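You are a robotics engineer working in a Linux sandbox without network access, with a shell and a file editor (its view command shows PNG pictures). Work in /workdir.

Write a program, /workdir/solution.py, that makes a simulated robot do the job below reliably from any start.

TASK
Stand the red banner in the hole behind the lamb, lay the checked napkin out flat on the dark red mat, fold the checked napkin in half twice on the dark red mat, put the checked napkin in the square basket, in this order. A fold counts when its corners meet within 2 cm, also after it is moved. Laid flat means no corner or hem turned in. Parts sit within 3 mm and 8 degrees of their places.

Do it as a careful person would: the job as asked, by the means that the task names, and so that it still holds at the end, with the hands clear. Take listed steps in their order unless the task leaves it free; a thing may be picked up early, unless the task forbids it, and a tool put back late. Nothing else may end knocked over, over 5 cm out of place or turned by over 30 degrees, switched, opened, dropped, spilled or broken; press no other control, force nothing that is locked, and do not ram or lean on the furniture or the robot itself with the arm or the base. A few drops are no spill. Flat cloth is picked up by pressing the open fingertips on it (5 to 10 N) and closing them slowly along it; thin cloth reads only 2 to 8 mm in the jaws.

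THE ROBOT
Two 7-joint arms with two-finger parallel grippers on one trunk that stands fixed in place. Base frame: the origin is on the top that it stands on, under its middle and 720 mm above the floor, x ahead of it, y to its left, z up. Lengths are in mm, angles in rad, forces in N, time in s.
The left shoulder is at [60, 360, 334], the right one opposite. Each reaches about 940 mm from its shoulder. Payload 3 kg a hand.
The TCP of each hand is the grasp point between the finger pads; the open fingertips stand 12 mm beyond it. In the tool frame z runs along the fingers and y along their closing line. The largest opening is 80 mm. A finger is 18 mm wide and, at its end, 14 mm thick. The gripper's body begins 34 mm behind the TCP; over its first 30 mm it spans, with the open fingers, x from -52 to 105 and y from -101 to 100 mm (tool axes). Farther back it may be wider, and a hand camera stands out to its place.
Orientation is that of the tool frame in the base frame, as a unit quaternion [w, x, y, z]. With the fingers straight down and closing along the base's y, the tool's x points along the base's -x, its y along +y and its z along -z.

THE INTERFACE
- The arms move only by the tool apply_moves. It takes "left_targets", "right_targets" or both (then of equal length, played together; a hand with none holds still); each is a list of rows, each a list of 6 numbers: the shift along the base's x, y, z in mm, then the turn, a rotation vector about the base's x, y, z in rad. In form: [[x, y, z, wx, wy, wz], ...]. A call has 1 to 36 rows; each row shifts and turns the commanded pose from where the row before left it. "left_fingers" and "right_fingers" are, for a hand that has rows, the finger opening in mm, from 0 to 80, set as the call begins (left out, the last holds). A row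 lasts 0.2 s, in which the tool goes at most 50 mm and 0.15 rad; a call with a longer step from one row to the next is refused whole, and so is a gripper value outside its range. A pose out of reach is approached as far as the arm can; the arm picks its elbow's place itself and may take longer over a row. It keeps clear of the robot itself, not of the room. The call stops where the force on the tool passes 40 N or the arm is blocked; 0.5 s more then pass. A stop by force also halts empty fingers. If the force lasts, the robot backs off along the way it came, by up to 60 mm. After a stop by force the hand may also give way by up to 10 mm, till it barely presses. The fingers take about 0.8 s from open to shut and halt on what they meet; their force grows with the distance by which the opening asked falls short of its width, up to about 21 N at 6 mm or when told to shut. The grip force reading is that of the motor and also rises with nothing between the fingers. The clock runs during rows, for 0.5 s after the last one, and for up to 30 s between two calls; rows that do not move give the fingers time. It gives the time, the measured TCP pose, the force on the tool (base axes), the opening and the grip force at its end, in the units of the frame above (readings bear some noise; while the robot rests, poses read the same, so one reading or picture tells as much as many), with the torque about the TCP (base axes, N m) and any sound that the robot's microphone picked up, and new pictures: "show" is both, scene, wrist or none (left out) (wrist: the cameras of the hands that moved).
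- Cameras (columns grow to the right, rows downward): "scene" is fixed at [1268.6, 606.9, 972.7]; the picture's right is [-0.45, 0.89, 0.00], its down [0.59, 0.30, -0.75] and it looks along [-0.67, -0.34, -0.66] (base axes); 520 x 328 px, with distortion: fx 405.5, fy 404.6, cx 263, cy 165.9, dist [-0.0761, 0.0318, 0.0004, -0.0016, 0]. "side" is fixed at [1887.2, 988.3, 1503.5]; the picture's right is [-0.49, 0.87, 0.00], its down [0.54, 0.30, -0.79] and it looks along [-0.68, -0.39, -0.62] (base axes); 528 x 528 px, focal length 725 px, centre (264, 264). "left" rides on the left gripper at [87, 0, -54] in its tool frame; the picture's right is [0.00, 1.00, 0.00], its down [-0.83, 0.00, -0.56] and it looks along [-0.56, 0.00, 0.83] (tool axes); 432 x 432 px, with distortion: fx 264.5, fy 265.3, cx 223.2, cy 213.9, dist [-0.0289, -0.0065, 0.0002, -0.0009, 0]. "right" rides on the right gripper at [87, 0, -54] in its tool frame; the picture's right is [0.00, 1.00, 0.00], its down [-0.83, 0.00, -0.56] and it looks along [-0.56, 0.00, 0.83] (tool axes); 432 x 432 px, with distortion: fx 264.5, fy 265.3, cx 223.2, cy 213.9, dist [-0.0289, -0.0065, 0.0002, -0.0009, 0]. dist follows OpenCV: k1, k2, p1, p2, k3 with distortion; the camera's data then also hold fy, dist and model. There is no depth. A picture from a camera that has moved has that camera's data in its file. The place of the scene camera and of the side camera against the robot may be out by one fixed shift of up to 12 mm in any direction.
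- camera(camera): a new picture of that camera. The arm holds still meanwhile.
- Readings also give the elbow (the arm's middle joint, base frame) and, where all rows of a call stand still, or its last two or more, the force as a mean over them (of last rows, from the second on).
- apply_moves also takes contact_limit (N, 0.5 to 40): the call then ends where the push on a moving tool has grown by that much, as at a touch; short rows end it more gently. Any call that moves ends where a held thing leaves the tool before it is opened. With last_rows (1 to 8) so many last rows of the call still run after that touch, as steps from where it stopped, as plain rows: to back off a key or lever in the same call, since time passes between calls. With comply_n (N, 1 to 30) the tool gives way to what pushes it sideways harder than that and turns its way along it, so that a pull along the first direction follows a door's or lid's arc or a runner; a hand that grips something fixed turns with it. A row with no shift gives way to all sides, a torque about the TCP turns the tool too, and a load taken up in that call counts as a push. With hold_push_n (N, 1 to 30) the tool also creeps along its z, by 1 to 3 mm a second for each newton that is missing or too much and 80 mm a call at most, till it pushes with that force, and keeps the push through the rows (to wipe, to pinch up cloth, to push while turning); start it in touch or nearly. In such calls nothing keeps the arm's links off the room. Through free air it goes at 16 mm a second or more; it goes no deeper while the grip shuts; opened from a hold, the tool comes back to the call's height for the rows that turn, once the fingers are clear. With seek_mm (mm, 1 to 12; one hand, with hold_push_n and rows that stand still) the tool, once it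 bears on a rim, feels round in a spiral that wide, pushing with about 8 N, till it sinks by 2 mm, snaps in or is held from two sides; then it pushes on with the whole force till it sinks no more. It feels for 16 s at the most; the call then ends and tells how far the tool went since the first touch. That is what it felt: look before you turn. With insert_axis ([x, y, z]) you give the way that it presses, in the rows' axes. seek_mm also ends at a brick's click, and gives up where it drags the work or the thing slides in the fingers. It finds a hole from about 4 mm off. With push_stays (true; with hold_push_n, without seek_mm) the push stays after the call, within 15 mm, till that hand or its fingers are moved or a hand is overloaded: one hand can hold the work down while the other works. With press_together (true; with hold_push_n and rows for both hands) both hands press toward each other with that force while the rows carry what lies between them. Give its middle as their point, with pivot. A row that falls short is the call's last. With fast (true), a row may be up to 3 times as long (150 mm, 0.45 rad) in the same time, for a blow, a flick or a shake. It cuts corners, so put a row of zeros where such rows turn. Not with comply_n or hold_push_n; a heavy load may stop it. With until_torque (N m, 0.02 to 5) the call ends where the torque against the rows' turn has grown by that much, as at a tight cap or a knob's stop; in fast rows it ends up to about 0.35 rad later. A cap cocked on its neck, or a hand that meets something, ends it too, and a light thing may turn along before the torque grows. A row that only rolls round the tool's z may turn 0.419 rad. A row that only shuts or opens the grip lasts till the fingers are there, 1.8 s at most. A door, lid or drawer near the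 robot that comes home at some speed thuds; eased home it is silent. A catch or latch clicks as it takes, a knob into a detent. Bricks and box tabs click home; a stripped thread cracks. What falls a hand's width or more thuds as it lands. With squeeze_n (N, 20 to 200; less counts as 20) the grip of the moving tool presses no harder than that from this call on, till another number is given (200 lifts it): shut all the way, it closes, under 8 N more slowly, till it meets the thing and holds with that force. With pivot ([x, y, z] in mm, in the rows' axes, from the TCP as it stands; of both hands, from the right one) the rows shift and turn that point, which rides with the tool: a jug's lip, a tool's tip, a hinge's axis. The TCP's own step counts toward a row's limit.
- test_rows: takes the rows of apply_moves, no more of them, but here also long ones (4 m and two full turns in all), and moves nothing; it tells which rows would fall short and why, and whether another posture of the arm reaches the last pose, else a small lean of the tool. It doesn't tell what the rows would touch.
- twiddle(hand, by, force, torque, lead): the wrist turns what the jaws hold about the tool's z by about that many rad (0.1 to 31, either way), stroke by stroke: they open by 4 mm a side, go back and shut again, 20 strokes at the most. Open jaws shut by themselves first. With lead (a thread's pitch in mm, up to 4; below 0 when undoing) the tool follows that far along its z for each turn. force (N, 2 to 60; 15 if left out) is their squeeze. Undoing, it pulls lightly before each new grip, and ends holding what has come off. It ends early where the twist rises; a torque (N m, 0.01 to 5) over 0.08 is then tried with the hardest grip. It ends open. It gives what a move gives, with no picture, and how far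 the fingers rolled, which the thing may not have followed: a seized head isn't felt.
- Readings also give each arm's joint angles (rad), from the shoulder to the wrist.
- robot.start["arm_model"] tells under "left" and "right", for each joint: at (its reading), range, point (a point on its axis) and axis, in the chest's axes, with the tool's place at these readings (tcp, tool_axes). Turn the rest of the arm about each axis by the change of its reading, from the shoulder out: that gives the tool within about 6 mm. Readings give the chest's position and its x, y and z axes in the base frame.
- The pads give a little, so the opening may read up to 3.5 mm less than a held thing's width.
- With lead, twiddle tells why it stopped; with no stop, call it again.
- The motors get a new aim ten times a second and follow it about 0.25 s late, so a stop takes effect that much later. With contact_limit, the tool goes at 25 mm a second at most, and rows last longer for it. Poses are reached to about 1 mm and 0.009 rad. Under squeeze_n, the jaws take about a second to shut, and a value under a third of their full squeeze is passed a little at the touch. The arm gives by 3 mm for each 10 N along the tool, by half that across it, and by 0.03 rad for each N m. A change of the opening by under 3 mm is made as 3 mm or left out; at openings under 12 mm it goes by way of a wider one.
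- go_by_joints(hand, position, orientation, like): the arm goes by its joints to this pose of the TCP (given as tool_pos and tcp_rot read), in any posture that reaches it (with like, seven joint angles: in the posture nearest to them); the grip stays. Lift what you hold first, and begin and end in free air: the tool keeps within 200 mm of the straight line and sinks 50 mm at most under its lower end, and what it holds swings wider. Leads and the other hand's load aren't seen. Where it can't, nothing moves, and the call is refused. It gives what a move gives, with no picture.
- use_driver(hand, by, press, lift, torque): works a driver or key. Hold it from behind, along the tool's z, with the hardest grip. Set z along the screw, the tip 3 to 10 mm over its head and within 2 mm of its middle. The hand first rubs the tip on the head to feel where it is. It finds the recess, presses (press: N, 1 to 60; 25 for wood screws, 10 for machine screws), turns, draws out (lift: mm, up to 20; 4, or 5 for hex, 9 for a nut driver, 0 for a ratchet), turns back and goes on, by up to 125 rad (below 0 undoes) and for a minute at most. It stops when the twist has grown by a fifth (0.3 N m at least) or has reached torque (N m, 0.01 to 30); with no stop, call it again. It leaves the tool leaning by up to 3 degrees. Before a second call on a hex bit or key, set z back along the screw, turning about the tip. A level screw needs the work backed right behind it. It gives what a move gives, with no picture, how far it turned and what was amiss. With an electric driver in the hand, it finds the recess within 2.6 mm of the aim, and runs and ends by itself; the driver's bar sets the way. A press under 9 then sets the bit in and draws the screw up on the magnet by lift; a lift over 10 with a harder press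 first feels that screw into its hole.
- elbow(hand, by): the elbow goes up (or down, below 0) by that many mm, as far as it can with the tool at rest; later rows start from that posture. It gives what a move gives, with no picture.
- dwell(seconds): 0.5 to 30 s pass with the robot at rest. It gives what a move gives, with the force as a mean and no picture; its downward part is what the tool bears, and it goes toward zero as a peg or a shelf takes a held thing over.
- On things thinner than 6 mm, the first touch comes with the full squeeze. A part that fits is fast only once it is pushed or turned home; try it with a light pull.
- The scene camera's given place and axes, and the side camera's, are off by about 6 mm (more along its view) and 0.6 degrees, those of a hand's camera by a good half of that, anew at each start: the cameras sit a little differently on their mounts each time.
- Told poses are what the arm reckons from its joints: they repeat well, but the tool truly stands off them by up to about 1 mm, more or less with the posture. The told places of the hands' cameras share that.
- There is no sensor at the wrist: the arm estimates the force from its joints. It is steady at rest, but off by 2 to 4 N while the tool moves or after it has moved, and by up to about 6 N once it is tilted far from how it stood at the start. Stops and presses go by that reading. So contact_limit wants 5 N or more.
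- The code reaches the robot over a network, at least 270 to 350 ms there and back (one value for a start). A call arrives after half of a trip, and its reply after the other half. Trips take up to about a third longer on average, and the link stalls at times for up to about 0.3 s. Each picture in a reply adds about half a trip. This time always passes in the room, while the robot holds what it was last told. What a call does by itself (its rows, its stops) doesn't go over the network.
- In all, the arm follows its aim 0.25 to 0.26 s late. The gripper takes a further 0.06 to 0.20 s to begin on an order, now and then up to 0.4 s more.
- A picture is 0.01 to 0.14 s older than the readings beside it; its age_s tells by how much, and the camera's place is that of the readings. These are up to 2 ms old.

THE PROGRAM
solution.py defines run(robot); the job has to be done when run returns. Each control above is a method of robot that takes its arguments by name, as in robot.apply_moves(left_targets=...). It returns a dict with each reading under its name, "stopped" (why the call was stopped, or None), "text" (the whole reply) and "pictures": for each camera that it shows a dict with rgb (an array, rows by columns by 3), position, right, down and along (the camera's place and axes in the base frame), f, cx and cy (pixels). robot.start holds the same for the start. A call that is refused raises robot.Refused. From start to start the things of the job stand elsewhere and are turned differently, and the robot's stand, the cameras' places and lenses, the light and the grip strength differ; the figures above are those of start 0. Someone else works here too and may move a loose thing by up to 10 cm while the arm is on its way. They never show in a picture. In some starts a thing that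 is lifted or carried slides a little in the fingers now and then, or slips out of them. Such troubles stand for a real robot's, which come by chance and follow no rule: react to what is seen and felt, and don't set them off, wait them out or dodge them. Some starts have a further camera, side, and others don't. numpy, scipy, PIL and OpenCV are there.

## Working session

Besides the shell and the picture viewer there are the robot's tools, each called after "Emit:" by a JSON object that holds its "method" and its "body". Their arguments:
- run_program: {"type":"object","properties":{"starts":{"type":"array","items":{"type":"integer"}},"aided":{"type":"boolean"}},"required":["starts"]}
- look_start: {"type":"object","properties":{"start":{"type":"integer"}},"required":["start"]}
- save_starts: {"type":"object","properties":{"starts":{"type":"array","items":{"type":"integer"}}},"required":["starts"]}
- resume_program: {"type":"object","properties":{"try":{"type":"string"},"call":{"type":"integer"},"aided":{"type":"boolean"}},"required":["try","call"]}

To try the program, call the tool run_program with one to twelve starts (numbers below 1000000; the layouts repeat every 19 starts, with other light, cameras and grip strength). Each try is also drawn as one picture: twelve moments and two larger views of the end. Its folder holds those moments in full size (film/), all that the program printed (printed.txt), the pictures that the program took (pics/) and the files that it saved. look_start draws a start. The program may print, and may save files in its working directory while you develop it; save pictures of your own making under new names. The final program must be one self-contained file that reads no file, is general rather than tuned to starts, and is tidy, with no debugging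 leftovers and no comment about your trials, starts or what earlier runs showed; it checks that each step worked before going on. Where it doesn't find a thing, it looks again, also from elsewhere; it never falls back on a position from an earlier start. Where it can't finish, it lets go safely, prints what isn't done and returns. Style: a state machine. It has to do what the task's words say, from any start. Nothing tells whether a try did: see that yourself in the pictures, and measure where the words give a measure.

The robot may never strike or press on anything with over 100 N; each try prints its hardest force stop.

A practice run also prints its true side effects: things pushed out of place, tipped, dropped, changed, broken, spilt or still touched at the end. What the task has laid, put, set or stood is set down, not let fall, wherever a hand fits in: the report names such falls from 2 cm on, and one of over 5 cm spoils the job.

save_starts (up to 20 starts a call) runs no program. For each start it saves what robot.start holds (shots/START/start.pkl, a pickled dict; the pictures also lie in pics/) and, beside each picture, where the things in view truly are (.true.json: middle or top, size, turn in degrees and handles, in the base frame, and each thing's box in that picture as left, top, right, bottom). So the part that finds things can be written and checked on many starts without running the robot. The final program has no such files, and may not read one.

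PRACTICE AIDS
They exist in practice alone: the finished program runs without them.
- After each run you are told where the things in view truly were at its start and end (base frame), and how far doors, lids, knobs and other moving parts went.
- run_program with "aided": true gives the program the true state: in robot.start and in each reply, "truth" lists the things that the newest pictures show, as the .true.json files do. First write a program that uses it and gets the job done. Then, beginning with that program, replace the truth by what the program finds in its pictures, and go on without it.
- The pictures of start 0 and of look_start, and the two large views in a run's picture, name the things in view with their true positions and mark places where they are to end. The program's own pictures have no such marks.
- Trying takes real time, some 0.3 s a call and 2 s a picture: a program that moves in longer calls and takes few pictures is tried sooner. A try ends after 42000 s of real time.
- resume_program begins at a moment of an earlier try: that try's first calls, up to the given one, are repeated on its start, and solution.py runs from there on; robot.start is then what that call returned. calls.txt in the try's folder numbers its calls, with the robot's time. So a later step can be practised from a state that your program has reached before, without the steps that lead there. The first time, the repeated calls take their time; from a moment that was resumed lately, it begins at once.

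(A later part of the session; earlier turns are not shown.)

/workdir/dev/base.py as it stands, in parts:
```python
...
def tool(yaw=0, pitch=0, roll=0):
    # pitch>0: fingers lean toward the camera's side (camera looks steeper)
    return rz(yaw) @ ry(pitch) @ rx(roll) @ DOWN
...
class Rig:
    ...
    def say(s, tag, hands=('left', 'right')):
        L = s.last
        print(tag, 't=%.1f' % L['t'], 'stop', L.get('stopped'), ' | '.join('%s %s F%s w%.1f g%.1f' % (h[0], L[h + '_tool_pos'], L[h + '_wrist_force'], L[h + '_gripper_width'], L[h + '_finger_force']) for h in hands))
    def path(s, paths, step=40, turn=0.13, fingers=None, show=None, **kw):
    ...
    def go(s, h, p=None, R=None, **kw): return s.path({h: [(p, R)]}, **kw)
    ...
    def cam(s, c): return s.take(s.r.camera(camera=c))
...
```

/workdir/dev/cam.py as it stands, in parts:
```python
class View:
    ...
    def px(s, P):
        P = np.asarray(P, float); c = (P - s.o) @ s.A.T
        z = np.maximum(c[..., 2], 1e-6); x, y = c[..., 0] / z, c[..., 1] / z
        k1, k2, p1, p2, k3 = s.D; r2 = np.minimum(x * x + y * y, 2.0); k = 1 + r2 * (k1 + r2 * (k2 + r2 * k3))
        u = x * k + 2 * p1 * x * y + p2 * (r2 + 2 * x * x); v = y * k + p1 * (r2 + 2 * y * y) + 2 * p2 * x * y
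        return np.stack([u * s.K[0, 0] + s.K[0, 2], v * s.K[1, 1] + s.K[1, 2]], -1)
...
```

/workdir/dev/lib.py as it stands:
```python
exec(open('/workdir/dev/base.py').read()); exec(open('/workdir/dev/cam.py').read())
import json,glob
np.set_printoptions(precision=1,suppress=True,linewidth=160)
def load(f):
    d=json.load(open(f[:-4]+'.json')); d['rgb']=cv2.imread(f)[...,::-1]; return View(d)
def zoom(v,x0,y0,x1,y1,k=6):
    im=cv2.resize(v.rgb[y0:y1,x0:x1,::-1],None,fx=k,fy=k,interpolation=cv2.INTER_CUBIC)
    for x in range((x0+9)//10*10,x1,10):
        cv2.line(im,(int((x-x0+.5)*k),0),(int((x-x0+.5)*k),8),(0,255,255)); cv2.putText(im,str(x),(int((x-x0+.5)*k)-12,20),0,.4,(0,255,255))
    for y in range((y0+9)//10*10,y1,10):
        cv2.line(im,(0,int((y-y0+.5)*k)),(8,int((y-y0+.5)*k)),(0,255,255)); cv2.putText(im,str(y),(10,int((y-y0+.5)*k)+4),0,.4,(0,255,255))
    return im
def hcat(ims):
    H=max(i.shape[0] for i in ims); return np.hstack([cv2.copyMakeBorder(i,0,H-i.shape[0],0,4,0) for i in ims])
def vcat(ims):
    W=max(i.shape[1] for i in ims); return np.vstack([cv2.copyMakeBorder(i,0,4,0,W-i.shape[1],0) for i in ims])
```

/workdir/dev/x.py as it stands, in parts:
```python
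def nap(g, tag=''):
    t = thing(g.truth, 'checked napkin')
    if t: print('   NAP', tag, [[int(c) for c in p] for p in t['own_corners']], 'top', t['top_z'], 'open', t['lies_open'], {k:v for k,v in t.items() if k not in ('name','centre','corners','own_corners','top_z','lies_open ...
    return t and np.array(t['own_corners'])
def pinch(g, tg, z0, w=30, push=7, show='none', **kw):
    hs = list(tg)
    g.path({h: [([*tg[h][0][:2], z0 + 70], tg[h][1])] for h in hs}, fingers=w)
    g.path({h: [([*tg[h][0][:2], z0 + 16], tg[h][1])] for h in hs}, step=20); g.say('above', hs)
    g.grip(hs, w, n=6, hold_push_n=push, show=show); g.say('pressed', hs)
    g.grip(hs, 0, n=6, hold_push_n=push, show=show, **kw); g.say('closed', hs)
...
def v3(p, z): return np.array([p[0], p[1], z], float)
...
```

```bash
cd /workdir; for f in dev/e5.py dev/e6.py dev/e7.py dev/e8.py dev/e9.py dev/summ.py dev/mont.py; do echo "#### $f"; cat $f; done; cat shots/0/pics/*scene.true.json | head -c 5000
```

```text
#### dev/e5.py
def run(robot):
    g = Rig(robot); g.truth = robot.start['truth']; t0=time.time()
    C = nap(g); mat=np.array(thing(g.truth,'dark red mat')['centre'])
    e=unit(C[0]-C[3]); out=np.array([e[1],-e[0],0])
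    a,b=32,15
    pl=C[0]-a*e-b*out; pr=C[3]+a*e-b*out; Rl=tool(yaw_for(e,0)); Rr=tool(yaw_for(e,0))
    g.go('left',v3(pl,200),Rl); g.go('right',v3(pr,200),Rr)
    pinch(g,{'left':(pl,Rl),'right':(pr,Rr)},4,w=44,show='wrist')
    yc=mat[1]+40; hw=150-a-2
    def both(x,z): return ([x,yc+hw,z],tool(0)),([x,yc-hw,z],tool(0))
    def P(l,**k):
        b=[both(*q) for q in l]; return g.path({'left':[q[0] for q in b],'right':[q[1] for q in b]},**k)
    g.path({'left':[(v3(pl,60),None)],'right':[(v3(pr,60),None)]},step=15); g.say('lifted')
    if min(g.last['left_gripper_width'],g.last['right_gripper_width'])<0.5: return
    P([(420,250),(250,340)],step=25,show='both'); g.say('hang'); nap(g)
    P([(250,295),(300,245),(480,75),(560,50)],step=20,show='both'); g.say('laid'); nap(g)
    P([(560,22)],step=10,show='wrist'); nap(g)
    g.grip(['left','right'],44,3,show='wrist')
    P([(560,80)],step=20,show='both'); nap(g)
    g.path({'left':[([500,50,250],tool(0,20))],'right':[([400,-500,300],tool(0))]})
    g.lookat('left', [470,yc,0], 420, tool(0,34),fingers=80); C=nap(g)
    print(time.time()-t0)
#### dev/e6.py
def run(robot):
    g = Rig(robot); g.truth = robot.start['truth']; t0=time.time()
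    C = nap(g)
    pl=np.array([440,33-18,0.]); pr=np.array([440,-263+18,0.]); Rl=tool(-90); Rr=tool(90)
    g.path({'left':[(v3(pl,200),Rl)],'right':[(v3(pr,200),Rr)]})
    pinch(g,{'left':(pl,Rl),'right':(pr,Rr)},4,w=44)
    def P(l,**k): return g.path({'left':[([x,pl[1],z],Rl) for x,z in l],'right':[([x,pr[1]+3,z],Rr) for x,z in l]},**k)
    P([(440,60)],step=15,show='wrist'); g.say('lifted'); nap(g)
    if min(g.last['left_gripper_width'],g.last['right_gripper_width'])<0.5: return
    P([(440,170),(350,170)],step=15,show='both'); g.say('hang'); nap(g)
    P([(365,148),(500,30),(510,24)],step=15,show='both'); g.say('laid'); nap(g)
    g.grip(['left','right'],50,3)
    P([(510,80)],step=20,show='wrist'); nap(g)
    g.path({'left':[([500,50,250],tool(0,20))],'right':[([400,-500,300],tool(0))]})
    g.lookat('left', [470,-115,0], 330, tool(0,34),fingers=80); C=nap(g)
    print(time.time()-t0)
    p=np.array([C[:,0].mean()+72,C[:,1].mean(),0]); R=tool(0)
    pinch(g,{'left':(p,R)},6,w=50)
    g.go('left',v3(p,60),step=15,show='both'); g.say('lifted'); nap(g)
    g.go('left',v3(p,180),step=15,show='both'); g.say('lifted'); nap(g)
    g.path({'left':[(v3(p,150)+[0,15,0],R),(v3(p,35)+[0,150,0],R),(v3(p,27)+[0,160,0],R)]},step=15,show='both'); nap(g)
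    g.grip('left',60,3)
    g.go('left',g.pos('left')+[0,0,60],show='wrist')
    g.lookat('left', p+[0,80,0], 250, tool(0,34),fingers=80); C=nap(g)
    print(time.time()-t0)
#### dev/e7.py
def run(robot):
    g = Rig(robot); g.truth = robot.start['truth']; t0=time.time()
    C = nap(g); R=tool(0)
    g.go('right',[430,-330,120],tool(90,-15))
    for p,w,push in [((450,-105),50,25),((505,-105),70,7)]:
        print('TEST',p,w,push)
        pinch(g,{'left':(p,R)},6,w=w,push=push); nap(g)
        g.go('left',v3(p,55),step=15,show='both'); g.say('lifted',['left']); nap(g); g.cam('right')
        if w==70:
            g.go('left',v3(p,100),tool(0,30),step=15,show='both'); g.say('lifted',['left']); nap(g); g.cam('right')
            g.go('left',v3(p,190),tool(0,30),step=15,show='both'); g.say('lifted',['left']); nap(g); g.cam('right')
        else:
            unpinch(g,['left'],w,24); nap(g); g.cam('left')
    print(time.time()-t0)
#### dev/e8.py
def run(robot):
    g = Rig(robot); g.truth = robot.start['truth']; t0=time.time()
    C = nap(g); R=tool(0)
    g.go('right',[440,-350,200],tool(90,-30))
    p=np.array([503,-112,0.]); w=70
    pinch(g,{'left':(p,R)},6,w=w); nap(g)
    g.go('left',v3(p,60),tool(0,15),step=15,show='wrist'); g.say('lifted',['left']); nap(g); g.cam('right')
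    g.go('left',v3(p,190),tool(0,15),step=15,show='wrist'); g.say('lifted',['left']); nap(g); g.cam('right')
    R=tool(0,15)
    g.path({'left':[(v3(p,150)+[0,15,0],R),(v3(p,90)+[0,85,0],R)]},step=15,show='wrist'); nap(g); g.cam('right')
    g.path({'left':[(v3(p,40)+[0,140,0],tool(0,5)),(v3(p,27)+[0,150,0],tool(0))]},step=15,show='wrist'); nap(g); g.cam('right')
    g.grip('left',70,3)
    g.go('left',g.pos('left')+[0,0,60],show='wrist')
    g.lookat('left', p+[-60,100,0], 250, tool(0,34),fingers=80); C=nap(g)
    print(time.time()-t0)
#### dev/e9.py
def run(robot):
    g = Rig(robot); g.truth = robot.start['truth']; t0=time.time()
    C = nap(g); R=tool(0)
    p=np.array([385,-108,0.]); w=50
    g.go('left',v3(p,70),R,fingers=w,show='wrist')
    g.go('left',v3(p,21),step=20)
    g.grip('left',w,4,hold_push_n=4); g.say('press',['left'])
    g.take(robot.apply_moves(left_targets=[[4,0,0,0,0,0]]*6,hold_push_n=4,show='wrist')); g.say('slid',['left']); nap(g)
    g.go('left',v3(g.pos('left'),50),show='wrist'); nap(g)
    g.lookat('left', p+[30,0,0], 200, tool(0,34)); nap(g)
    print(time.time()-t0)
    for sp in (130,110,90):
      for lean in (0,8,16):
        for name,L,Rr in [('y',([420,-100+sp/2,20],tool(-90,-lean)),([420,-100-sp/2,20],tool(90,-lean))),('x',([440-sp/2,-100,20],tool(0,-lean)),([440+sp/2,-100,20],tool(179,-lean)))]:
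            a={}
            for h,(P,Q) in (('left',L),('right',Rr)):
                out=np.array(P)-np.array([420 if name=='y' else 440,-100,20]); P1=np.array(P)+unit(out)*80+[0,0,100]
                a[h+'_targets']=[np.r_[P1-g.pos(h), Rot.from_matrix(Q@g.rot(h).T).as_rotvec()].tolist(), np.r_[P-P1,0,0,0].tolist()]
            print(name,sp,lean,robot.test_rows(**a)['text'][:130])
#### dev/summ.py
import pickle,json,glob,sys
import numpy as np
for s in map(int,sys.argv[1:]):
    d=pickle.load(open(f'shots/{s}/start.pkl','rb'))
    th={}
    for f in glob.glob(f'shots/{s}/pics/*.true.json'):
        for t in json.load(open(f))['things']:
            if 'top' in t: continue
            th[t['name']]=t
    print('==',s,d['left_tool_pos'],d['right_tool_pos'],d['chest position'],list(d['pictures']),d['pictures']['scene']['position'],d['pictures']['scene']['rgb'].shape,d['pictures']['left']['rgb'].shape,d['pictures']['left']['f'], d['arm_model']['left']['point'][0])
    for n in ['plaster lamb','easter banner','banner block','dark red mat','square basket','checked napkin']:
        t=th.get(n)
        if t: print('   ',n,{k:v for k,v in t.items() if k not in('name','box','corners')})
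    print('    others',[ (n,t['centre']) for n,t in th.items() if n not in ['plaster lamb','easter banner','banner block','dark red mat','square basket','checked napkin']])
#### dev/mont.py
import sys,cv2,numpy as np,os
# mont.py out cols scale files...
out,cols,sc=sys.argv[1],int(sys.argv[2]),float(sys.argv[3])
ims=[]
for f in sys.argv[4:]:
    im=cv2.imread(f); im=im[:,44:476] if im.shape[1]==520 and os.environ.get('FULL') is None else im; im=cv2.resize(im,None,fx=sc,fy=sc,interpolation=cv2.INTER_CUBIC if sc>1 else cv2.INTER_AREA)
    cv2.putText(im,os.path.basename(f)[:-4],(3,14),0,0.5,(0,255,255),1); ims.append(im)
H=max(i.shape[0] for i in ims);W=max(i.shape[1] for i in ims)
ims=[cv2.copyMakeBorder(i,0,H-i.shape[0],0,W-i.shape[1],0) for i in ims]
while len(ims)%cols: ims.append(ims[0]*0)
cv2.imwrite(out,np.vstack([np.hstack(ims[i:i+cols]) for i in range(0,len(ims),cols)]))
{"time_s": 0.0, "things": [{"name": "plaster lamb", "centre": [226.0, 230.0, 40.0], "size": [120.0, 56.0, 80.0], "yaw": 152.0, "tilt": 0, "foot_top_z": [0.0, 80.0], "box": [289, 145, 322, 177]}, {"name": "easter banner", "centre": [435.0, 214.0, 73.0], "size": [60.0, 13.0, 137.0], "yaw": -84.0, "tilt": 4, "foot_top_z": [3.0, 143.0], "box": [266, 172, 286, 200]}, {"name": "checked napkin", "centre": [599.0, 322.0, 11.0], "corners": [[504.0, 440.0, 1.0], [507.0, 224.0, 1.0], [690.0, 192.0, 1.0], [683.0, 427.0, 1.0]], "top_z": 45.0, "own_corners": [[504.0, 440.0, 1.0], [507.0, 224.0, 1.0], [690.0, 192.0, 1.0], [683.0, 427.0, 1.0]], "lies_open": 0.48, "box": [231, 218, 333, 287]}, {"name": "dark red mat", "top": [447.0, -151.0, 4.0], "size": [600.0, 520.0], "yaw": -90.0}, {"name": "square basket", "top": [361.0, 413.0, 5.0], "size": [206.0, 206.0], "yaw": -90.0}, {"name": "square basket", "centre": [361.0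, 413.0, 15.0], "size": [220.0, 220.0, 30.0], "yaw": -90.0, "tilt": 0, "foot_top_z": [0.0, 30.0], "box": [297, 172, 383, 243]}, {"name": "white egg", "centre": [546.0, 742.0, 71.0], "size": [44.0, 44.0, 56.0], "yaw": 0.0, "tilt": 0, "foot_top_z": [43.0, 99.0], "box": [430, 268, 449, 287]}, {"name": "dye bowl", "centre": [290.0, 750.0, 80.0], "size": [120.0, 114.0, 80.0], "yaw": 0.0, "tilt": 0, "foot_top_z": [40.0, 120.0], "box": [437, 189, 483, 233]}, {"name": "white egg", "centre": [494.0, 794.0, 71.0], "size": [44.0, 44.0, 56.0], "yaw": 0.0, "tilt": 0, "foot_top_z": [43.0, 99.0], "box": [454, 261, 472, 280]}, {"name": "boiled egg tray", "centre": [520.0, 820.0, 50.0], "size": [217.0, 113.0, 19.0], "yaw": 90.0, "tilt": 0, "foot_top_z": [40.0, 59.0], "box": [422, 253, 515, 324]}, {"name": "dark red mat", "centre": [447.0, -151.0, 2.0], "size": [600.0, 520.0, 4.0], "yaw": -90.0, "tilt": 0, "foot_top_z": [0.0, 4.0], "box": [72, 120, 287, 253]}, {"name": "banner block", "centre": [432.0, 241.0, 12.0], "size": [60.0, 50.0, 24.0], "yaw": -84.0, "tilt": 0, "foot_top_z": [0.0, 24.0], "box": [273, 193, 295, 212]}, {"name": "white egg", "centre": [546.0, 846.0, 71.0], "size": [44.0, 44.0, 56.0], "yaw": 0.0, "tilt": 0, "foot_top_z": [43.0, 99.0], "box": [471, 284, 491, 304]}, {"name": "white egg", "centre": [494.0, 898.0, 71.0], "size": [44.0, 44.0, 56.0], "yaw": 0.0, "tilt": 0, "foot_top_z": [43.0, 99.0], "box": [494, 276, 514, 295]}, {"name": "dye bowl", "centre": [290.0, 920.0, 80.0], "size": [120.0, 114.0, 80.0], "yaw": 0.0, "tilt": 0, "foot_top_z": [40.0, 120.0], "box": [494, 208, 528, 254]}]}
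```

View /workdir/start0/pics/000_scene.png

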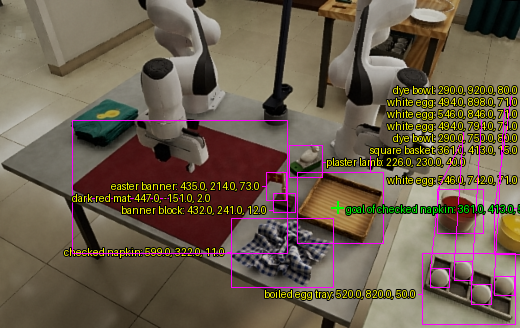

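View /workdir/runs/011_start2/film.png

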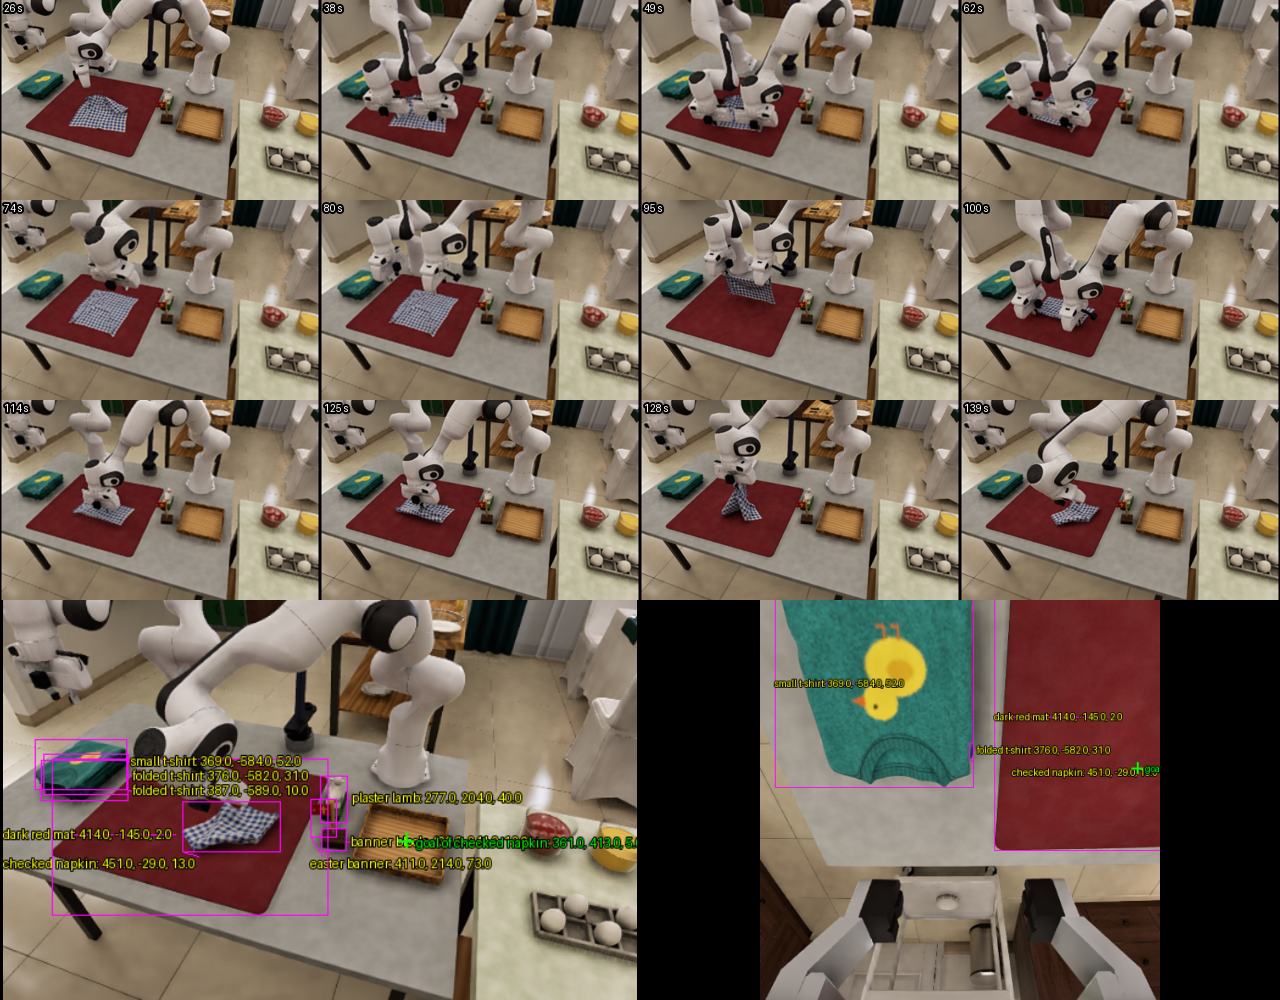

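```bash
cd /workdir; cat runs/011_start2/printed.txt | cut -c1-260; ls runs/011_start2/pics | grep png; cat dev/e3.py dev/e4.py
```

```text
   NAP  [[590, 27, 5], [290, 35, 5], [291, -263, 5], [577, -238, 5]] top 18.0 open 0.95 {}
above t=84.6 stop None l [439.4, 14.8, 20.2] F[0.7, -0.1, -1.3] w44.1 g0.1 | r [440.2, -245.4, 20.0] F[-0.6, 1.4, 1.2] w43.5 g0.1
pressed t=87.0 stop stopped in row 6 (right hand): the force on the tool passed its limit at 58 N (the readings are from after the stop); the commanded pose is now the measured one l [440.7, 14.4, 17.8] F[1.8, -0.2, 1.4] w44.1 g0.0 | r [440.1, -245.1, 17.9] F[
closed t=89.6 stop stopped in row 4 (right hand): the force on the tool passed its limit at 53 N (the readings are from after the stop); the commanded pose is now the measured one l [440.2, 14.0, 17.8] F[0.3, -1.8, -0.3] w1.9 g42.9 | r [440.6, -244.8, 17.8] F[
lifted t=91.2 stop None l [440.1, 15.6, 59.4] F[0.1, -0.6, 0.5] w1.9 g43.2 | r [439.5, -242.3, 59.8] F[0.4, 0.3, 0.6] w1.3 g42.7
   NAP  [[566, 42, 5], [322, 42, 5], [304, -257, 5], [560, -250, 5]] top 60.0 open 0.84 {}
hang t=95.3 stop None l [350.4, 14.6, 170.0] F[1.5, -1.0, -0.2] w1.9 g42.7 | r [350.5, -243.0, 169.8] F[-0.1, 0.2, 1.3] w1.3 g42.7
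   NAP  [[356, 44, 21], [336, 34, 25], [350, -264, 24], [350, -250, 25]] top 171.0 open 0.11 {}
laid t=99.6 stop None l [509.3, 15.1, 23.9] F[-1.4, -1.1, 1.6] w1.9 g43.3 | r [509.5, -241.6, 24.9] F[-1.9, 0.5, 0.6] w1.3 g42.8
   NAP  [[379, 49, 5], [378, 41, 6], [363, -259, 5], [379, -253, 5]] top 25.0 open 0.51 {}
   NAP  [[380, 49, 5], [378, 41, 7], [363, -259, 5], [379, -253, 5]] top 19.0 open 0.51 {}
   NAP  [[380, 49, 5], [378, 41, 7], [363, -259, 5], [379, -253, 5]] top 19.0 open 0.51 {}
75.8675308227539
above t=114.4 stop None l [447.2, -105.3, 22.3] F[0.1, -1.5, 0.1] w50.0 g0.0
pressed t=116.5 stop None l [447.0, -105.9, 17.7] F[3.1, 0.5, 5.2] w50.2 g0.2
closed t=123.4 stop None l [448.0, -106.4, 19.0] F[3.0, -1.5, 6.5] w4.2 g14.6
lifted t=124.9 stop None l [445.7, -104.5, 56.4] F[0.2, -0.4, -2.2] w2.1 g5.0 | r [400.0, -500.3, 300.4] F[-1.8, 1.1, -0.1] w50.4 g0.0
   NAP  [[380, 47, 5], [367, 2, 7], [350, -225, 5], [380, -252, 5]] top 61.0 open 0.47 {}
lifted t=127.9 stop None l [446.2, -105.8, 180.1] F[0.0, -1.3, -0.8] w2.1 g5.0 | r [400.0, -500.3, 300.4] F[-1.8, 1.0, -0.1] w50.4 g0.1
   NAP  [[465, 12, 5], [364, -116, 52], [380, -137, 23], [454, -211, 6]] top 184.0 open 0.22 {}
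   NAP  [[466, 12, 5], [348, -45, 5], [367, -85, 24], [501, -155, 6]] top 40.0 open 0.33 {}
   NAP  [[466, 12, 5], [348, -45, 5], [366, -86, 24], [501, -155, 6]] top 37.0 open 0.34 {}
158.68951892852783
037_left.png
045_left.png
045_right.png
046_left.png
046_right.png
046_scene.png
047_left.png
047_right.png
047_scene.png
049_left.png
049_right.png
052_left.png
059_left.png
059_scene.png
060_left.png
060_scene.png
061_left.png
061_scene.png
063_left.png
064_left.png
def run(robot):
    g = Rig(robot); g.truth = robot.start['truth']; t0=time.time()
    C = nap(g); mat=np.array(thing(g.truth,'dark red mat')['centre'])
    k=int(mat[0])%3
    p = C.mean(0)+[[0,0,0],[0,-50,0],[-30,-40,0]][k]; print('variant',k)
    g.go('right', [400, -500, 300], tool(0, 0))
    g.path({'left': [([450,600,330],tool(0)),([*p[:2], 200], tool(0))]})
    pinch(g, {'left': (p, tool(0))}, 0, w=40); print(time.time()-t0)
    g.go('left', [*p[:2], 50], step=10); g.say('lift'); nap(g)
    g.path({'left':[([p[0]-20,mat[1]+170,50],None),([p[0]-100,mat[1]+40,50],None),([mat[0]-90,mat[1]-20,50],None),([mat[0]-90,mat[1]-20,25],None)]}, step=25); g.say('drag'); nap(g)
    g.grip('left', 40, 3)
    g.go('left', g.pos('left')+[0,0,100])
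    g.lookat('left', [mat[0]+30,mat[1]+40,0], 420, tool(0,34)); nap(g)
    print(time.time()-t0)
def run(robot):
    g = Rig(robot); g.truth = robot.start['truth']; t0=time.time()
    C = nap(g); mat=np.array(thing(g.truth,'dark red mat')['centre'])
    p = C[2]+35*np.array([.17,.98,0])+20*np.array([-.94,.33,0])
    g.path({'left': [([*p[:2], 250], tool(-12))],'right':[([400, -500, 300], tool(0, 0))]})
    pinch(g, {'left': (p, tool(-12))}, 0, w=44, show='wrist'); print(time.time()-t0)
    g.go('left', [*p[:2], 50], step=10, show='wrist'); g.say('lift'); nap(g)
    if g.last['left_gripper_width']<0.5: return
    g.path({'left':[([640,mat[1]+200,50],None),([520,mat[1]+20,50],tool(-30)),([370,mat[1]-90,45],tool(-50)),([380,mat[1]-83,22],None)]}, step=25,show='wrist'); g.say('drag'); nap(g)
    g.grip('left', 30, 3)
    g.go('left', g.pos('left')+[0,0,100],show='wrist')
    g.lookat('left', [mat[0]+30,mat[1]+40,0], 420, tool(0,34)); C=nap(g)
    e=unit(C[0]-C[3]); out=np.array([e[1],-e[0],0])
    pl=C[0]-35*e-20*out; pr=C[3]+35*e-20*out; Rl=tool(yaw_for(e,0)); Rr=tool(yaw_for(e,0))
    g.go('left',v3(pl,200),Rl); g.go('right',v3(pr,200),Rr)
    print(g.last['text'][:300])
```

```bash
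cd /workdir; cat > dev/e10.py <<'E'
def run(robot):
    g = Rig(robot); g.truth = robot.start['truth']; t0=time.time()
    C = nap(g); y=-106
    g.go('left',[270,y,120],tool(0,-16),fingers=70)
    g.path({'right':[([480,-300,250],tool(90)),([503,y,150],tool(179.9))]})
    p=np.array([503,y,0.]); RA=tool(180)
    pinch(g,{'right':(p,RA)},6,w=70); nap(g); g.cam('left')
    g.go('right',v3(p,35),tool(180,-20),step=15); g.say('lifted',['right']); nap(g); g.cam('left')
    g.go('right',v3(p,55),tool(180,-25),step=15); g.say('lifted',['right']); nap(g); g.cam('left')
    g.go('left',[320,y,40],tool(0,-20),show='wrist')
    g.go('right',v3(p,80),tool(180,-30),step=15); g.say('lifted',['right']); nap(g); g.cam('left')
    g.go('right',v3(p,110),tool(180,-40),step=15); g.say('lifted',['right']); nap(g); g.cam('left')
    print(time.time()-t0)
E
cat dev/base.py dev/cam.py dev/x.py dev/e10.py > solution.py
```

```text
(no output)
```

Emit:
{"method": "resume_program", "body": {"try": "011_start2", "call": 36, "aided": true}}

```text
start 2: the program ran to its end; ended at 143 s after 16 calls; force stops 0; side effects: checked napkin is still touched; picture: runs/015_start2/film.png
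truly, at the start (base frame, mm): plaster lamb middle [277.0, 204.0, 40.0], turned -178.0 degrees; easter banner middle [411.0, 214.0, 73.0], turned -78.0 degrees; checked napkin middle [599.0, 322.0, 11.0], its own corners [[504.0, 440.0, 1.0], [507.0, 224.0, 1.0], [690.0, 192.0, 1.0], [683.0, 427.0, 1.0]], 48% lying open; dark red mat top [414.0, -145.0, 4.0], turned -89.0 degrees; square basket top [361.0, 413.0, 5.0], turned -90.0 degrees; white egg middle [546.0, 742.0, 71.0], turned 0.0 degrees; square basket middle [361.0, 413.0, 15.0], turned -90.0 degrees; dye bowl middle [290.0, 750.0, 80.0], turned 0.0 degrees; white egg middle [494.0, 794.0, 71.0], turned 0.0 degrees; dark red mat middle [414.0, -145.0, 2.0], turned -89.0 degrees; banner block middle [406.0, 241.0, 12.0], turned -78.0 degrees; boiled egg tray middle [520.0, 820.0, 50.0], turned 90.0 degrees; white egg middle [546.0, 846.0, 71.0], turned 0.0 degrees
truly, at the end (base frame, mm): plaster lamb middle [277.0, 204.0, 40.0], turned -178.0 degrees; easter banner middle [411.0, 214.0, 73.0], turned -78.0 degrees; checked napkin middle [461.0, -110.0, 56.0], its own corners [[433.0, 8.0, 5.0], [427.0, -6.0, 7.0], [402.0, -213.0, 5.0], [412.0, -205.0, 6.0]], 22% lying open; dark red mat top [414.0, -145.0, 4.0], turned -89.0 degrees; square basket top [361.0, 413.0, 5.0], turned -90.0 degrees; dark red mat middle [414.0, -145.0, 2.0], turned -89.0 degrees; banner block middle [406.0, 241.0, 12.0], turned -78.0 degrees
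   NAP  [[380, 49, 5], [378, 41, 7], [363, -259, 5], [379, -253, 5]] top 19.0 open 0.51 {}
above t=122.5 stop None r [503.4, -106.0, 22.2] F[-0.1, 1.4, 3.1] w70.3 g0.0
pressed t=124.6 stop None r [503.6, -106.1, 18.1] F[-1.8, 1.1, 3.2] w70.1 g0.1
closed t=131.6 stop None r [503.8, -106.3, 18.1] F[1.1, 0.8, 6.1] w2.7 g12.6
   NAP  [[403, 45, 5], [404, 33, 6], [391, -248, 5], [399, -250, 5]] top 29.0 open 0.44 {}
lifted t=133.6 stop None r [502.2, -105.7, 33.2] F[0.5, 0.0, 0.3] w2.7 g12.5
   NAP  [[406, 44, 5], [406, 32, 7], [389, -250, 5], [399, -250, 5]] top 50.0 open 0.43 {}
lifted t=136.2 stop None r [503.4, -106.2, 54.1] F[0.4, 1.4, 1.3] w2.7 g12.7
   NAP  [[410, 36, 5], [409, 22, 6], [392, -246, 5], [402, -247, 5]] top 71.0 open 0.4 {}
lifted t=140.6 stop None r [502.7, -106.1, 79.8] F[0.3, 0.0, 1.4] w2.7 g13.1
   NAP  [[417, 24, 5], [414, 9, 6], [394, -232, 5], [406, -232, 5]] top 98.0 open 0.32 {}
lifted t=142.6 stop None r [502.6, -106.2, 110.1] F[0.6, 0.3, 0.9] w2.7 g12.6
   NAP  [[433, 8, 5], [427, -6, 7], [402, -213, 5], [413, -205, 6]] top 130.0 open 0.22 {}
98.38883423805237
```

```bash
cd /workdir; python dev/mont.py tmp/m.png 3 1.2 runs/015_start2/pics/*left.png; ls runs/015_start2/pics/*.png
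```

```text
runs/015_start2/pics/056_left.png
runs/015_start2/pics/066_left.png
runs/015_start2/pics/068_left.png
runs/015_start2/pics/070_left.png
runs/015_start2/pics/071_left.png
runs/015_start2/pics/074_left.png
runs/015_start2/pics/076_left.png
```

View /workdir/tmp/m.png

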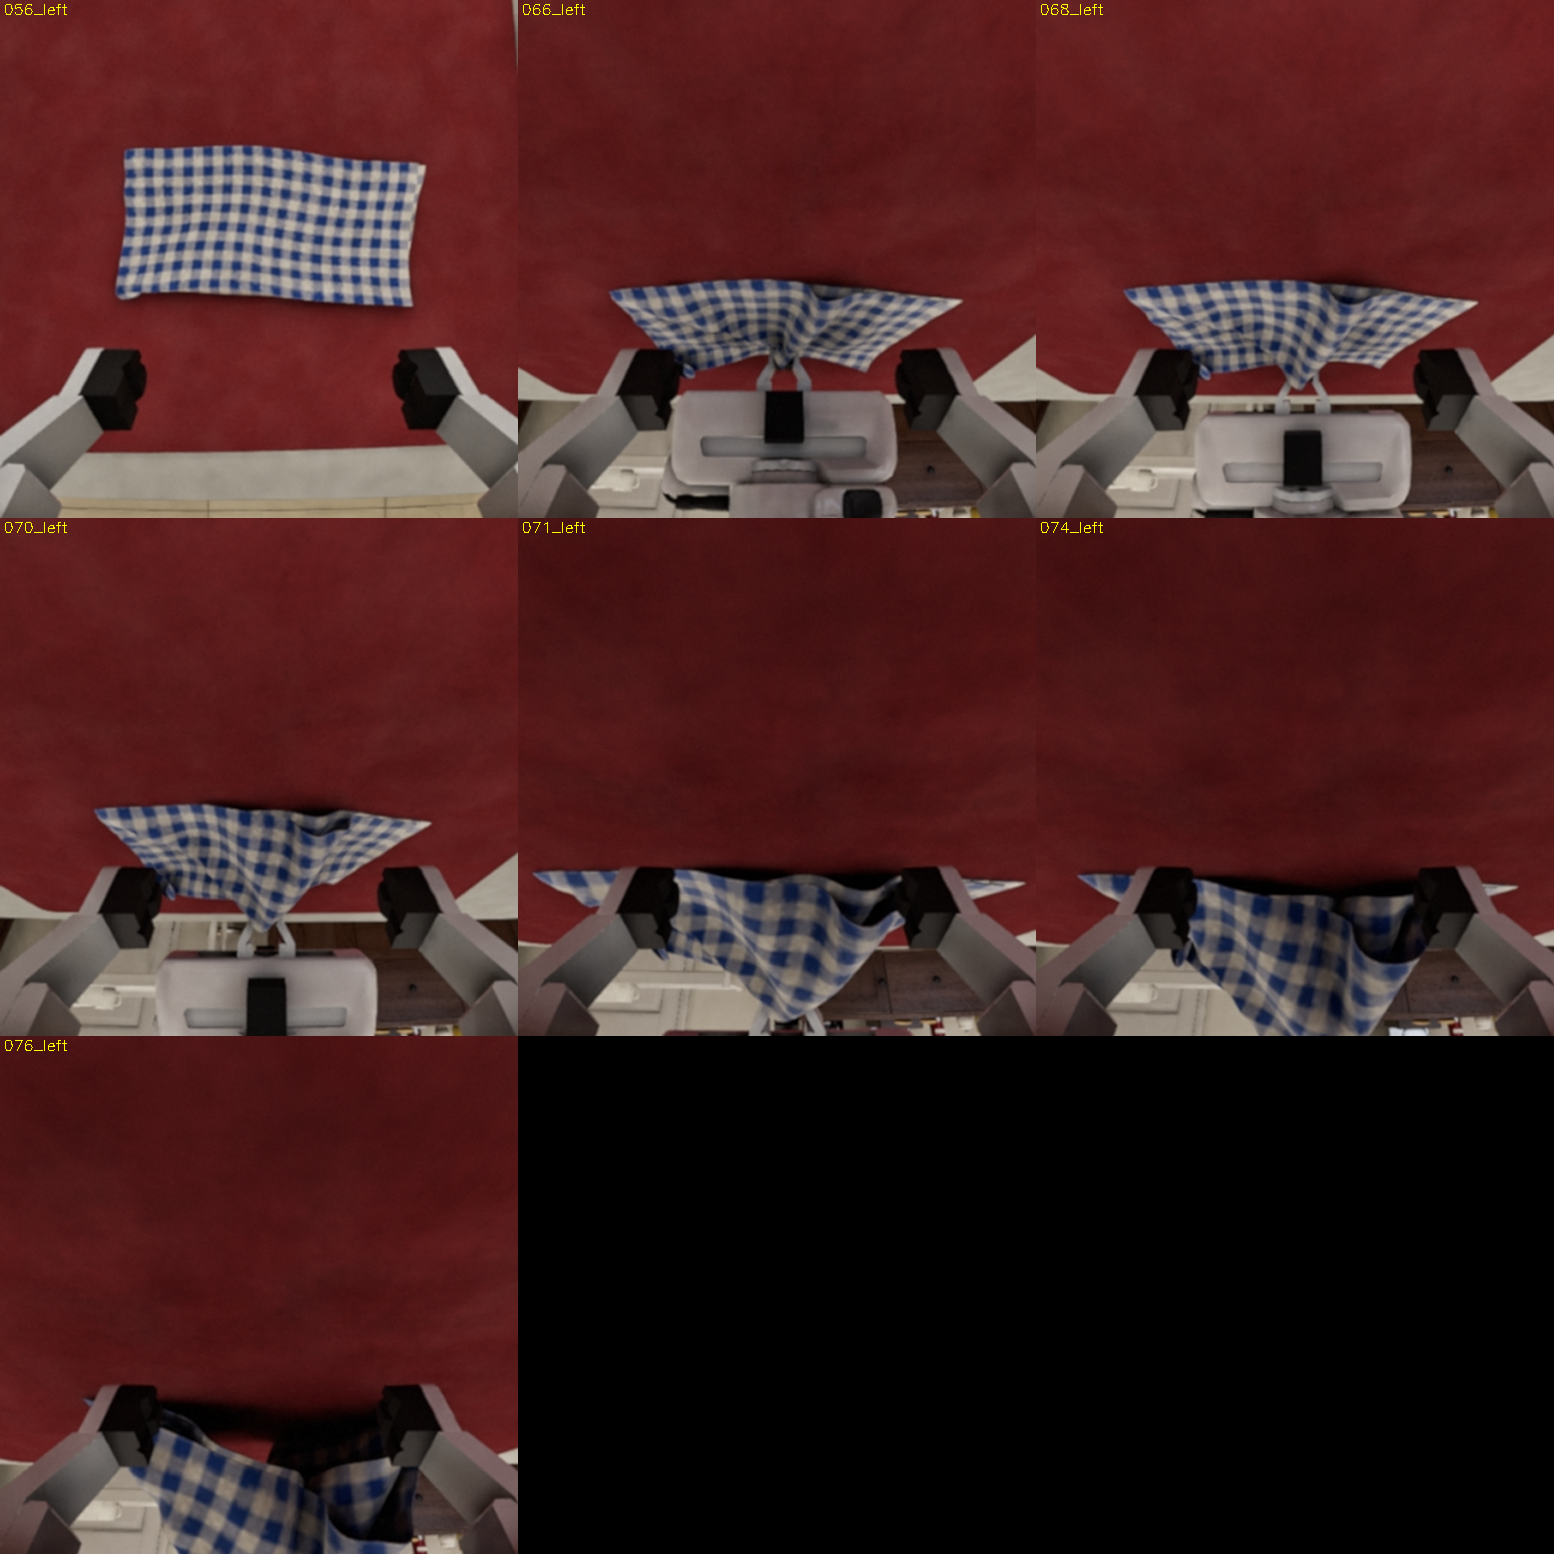

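```bash
cd /workdir/dev; cat >> lib.py <<'E'
def plan(v,x0,x1,y0,y1,z=5,k=3):
    # picture from above: up = +x, right = -y
    xs=np.arange(x1,x0,-1/k); ys=np.arange(y1,y0,-1/k)
    X,Y=np.meshgrid(xs,ys,indexing='ij'); uv=v.px(np.dstack([X,Y,X*0+z])).astype(np.float32)
    im=np.ascontiguousarray(cv2.remap(v.rgb[...,::-1],uv[...,0],uv[...,1],cv2.INTER_CUBIC))
    st=20 if k>=2 else 50
    for x in range(int(np.ceil(x0/st))*st,int(x1),st):
        r=int((x1-x)*k); cv2.line(im,(0,r),(8,r),(0,255,255)); cv2.putText(im,str(x),(10,r+4),0,.35,(0,255,255))
    for y in range(int(np.ceil(y0/st))*st,int(y1),st):
        c=int((y1-y)*k); cv2.line(im,(c,0),(c,8),(0,255,255)); cv2.putText(im,str(y),(c-12,20),0,.35,(0,255,255))
    return im
E
python -c "
from lib import *
v=load('../runs/015_start2/pics/056_left.png')
im=plan(v,340,550,-290,80,5,3.5)
for x,y in [[380, 49], [378, 41], [363, -259], [379, -253]]: cv2.circle(im,(int((80-y)*3.5),int((550-x)*3.5)),3,(0,255,0),-1)
cv2.imwrite('../tmp/m.png',im)"
```

```text
(no output)
```

View /workdir/tmp/m.png

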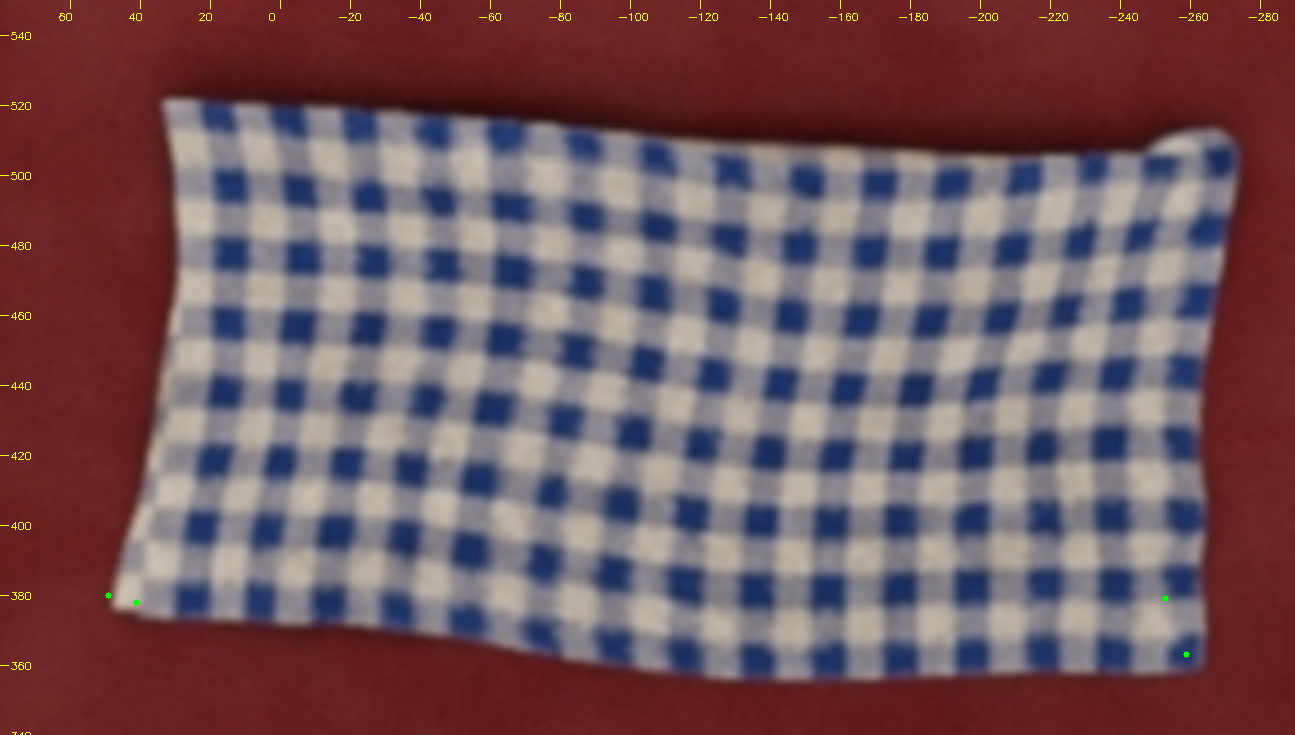

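```bash
cd /workdir; cat > dev/e11.py <<'E'
def run(robot):
    g = Rig(robot); g.truth = robot.start['truth']; t0=time.time()
    C = nap(g)
    pl=np.array([404,36,0.]); Rl=tool(-104,-12)
    pr=np.array([393,-243,0.]); Rr=tool(0,0,1.5)
    g.path({'left':[(v3(pl,150),Rl)],'right':[(v3(pr,150),Rr)]})
    pinch(g,{'left':(pl,Rl),'right':(pr,Rr)},7,w=40,push=10,show='wrist'); nap(g)
    g.path({'left':[(v3(pl,60),Rl)],'right':[(v3(pr,60),Rr)]},step=15,show='wrist'); g.say('lifted'); nap(g)
    print(time.time()-t0)
E
cat dev/base.py dev/cam.py dev/x.py dev/e11.py > solution.py
```

```text
(no output)
```

Emit:
{"method": "resume_program", "body": {"try": "011_start2", "call": 36, "aided": true}}

```text
start 2: the program ran to its end; ended at 125 s after 6 calls; force stops 2, the hardest at 99 N; side effects: checked napkin is still touched; picture: runs/016_start2/film.png
truly, at the start (base frame, mm): plaster lamb middle [277.0, 204.0, 40.0], turned -178.0 degrees; easter banner middle [411.0, 214.0, 73.0], turned -78.0 degrees; checked napkin middle [599.0, 322.0, 11.0], its own corners [[504.0, 440.0, 1.0], [507.0, 224.0, 1.0], [690.0, 192.0, 1.0], [683.0, 427.0, 1.0]], 48% lying open; dark red mat top [414.0, -145.0, 4.0], turned -89.0 degrees; square basket top [361.0, 413.0, 5.0], turned -90.0 degrees; white egg middle [546.0, 742.0, 71.0], turned 0.0 degrees; square basket middle [361.0, 413.0, 15.0], turned -90.0 degrees; dye bowl middle [290.0, 750.0, 80.0], turned 0.0 degrees; white egg middle [494.0, 794.0, 71.0], turned 0.0 degrees; dark red mat middle [414.0, -145.0, 2.0], turned -89.0 degrees; banner block middle [406.0, 241.0, 12.0], turned -78.0 degrees; boiled egg tray middle [520.0, 820.0, 50.0], turned 90.0 degrees; white egg middle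 [546.0, 846.0, 71.0], turned 0.0 degrees
truly, at the end (base frame, mm): plaster lamb middle [277.0, 204.0, 40.0], turned -178.0 degrees; easter banner middle [411.0, 214.0, 73.0], turned -78.0 degrees; checked napkin middle [433.0, -114.0, 19.0], its own corners [[381.0, 46.0, 11.0], [393.0, 26.0, 35.0], [361.0, -244.0, 47.0], [377.0, -252.0, 5.0]], 46% lying open; dark red mat top [414.0, -145.0, 4.0], turned -89.0 degrees; square basket top [361.0, 413.0, 5.0], turned -90.0 degrees; dark red mat middle [414.0, -145.0, 2.0], turned -89.0 degrees; banner block middle [406.0, 241.0, 12.0], turned -78.0 degrees; folded t-shirt middle [376.0, -582.0, 31.0], turned -89.0 degrees; small t-shirt middle [369.0, -584.0, 52.0], its own corners (two of the hem, then the upper outer ends) [[479.0, -559.0, 55.0], [476.0, -634.0, 49.0], [397.0, -651.0, 51.0], [400.0, -521.0, 52.0]], the middle of its top edge [480.0, -582.0, 51.0], 29% lying open; folded t-shirt middle [387.0, -589.0, 10.0], turned -91.0 degrees; square basket middle [361.0, 413.0, 15.0], turned -90.0 degrees
   NAP  [[380, 49, 5], [378, 41, 7], [363, -259, 5], [379, -253, 5]] top 19.0 open 0.51 {}
above t=118.3 stop None l [404.2, 35.5, 22.7] F[0.3, -2.0, 1.8] w40.1 g0.1 | r [392.7, -243.3, 22.6] F[-1.9, 0.9, 1.0] w40.3 g0.1
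pressed t=120.1 stop stopped in row 5 (right hand): the force on the tool passed its limit at 99 N (the readings are from after the stop); the commanded pose is now the measured one l [403.3, 34.3, 19.7] F[0.1, -2.0, 1.1] w40.1 g0.0 | r [392.8, -243.1, 18.2] F[0.3, 0.5, -1.2] w40.3 g0.1
closed t=123.0 stop stopped in row 1 (right hand): the force on the tool passed its limit at 76 N (the readings are from after the stop); the commanded pose is now the measured one l [404.5, 33.0, 19.5] F[-0.5, -1.9, 6.0] w1.5 g43.0 | r [393.4, -242.2, 18.1] F[-1.7, 1.0, 7.6] w1.9 g42.7
   NAP  [[384, 48, 4], [388, 25, 6], [362, -245, 6], [377, -252, 4]] top 20.0 open 0.49 {}
lifted t=124.8 stop None l [403.2, 35.6, 59.2] F[-0.1, -3.1, -0.7] w1.5 g43.2 | r [392.5, -242.8, 59.1] F[-0.3, 3.1, 0.2] w1.9 g42.8
   NAP  [[381, 46, 11], [393, 26, 35], [361, -244, 47], [377, -252, 5]] top 61.0 open 0.45 {}
33.39220476150513
```

```bash
cd /workdir; python dev/mont.py tmp/m.png 3 1.0 $(ls runs/016_start2/pics/*left.png | tail -3) $(ls runs/016_start2/pics/*right.png | tail -3)
```

```text
(no output)
```

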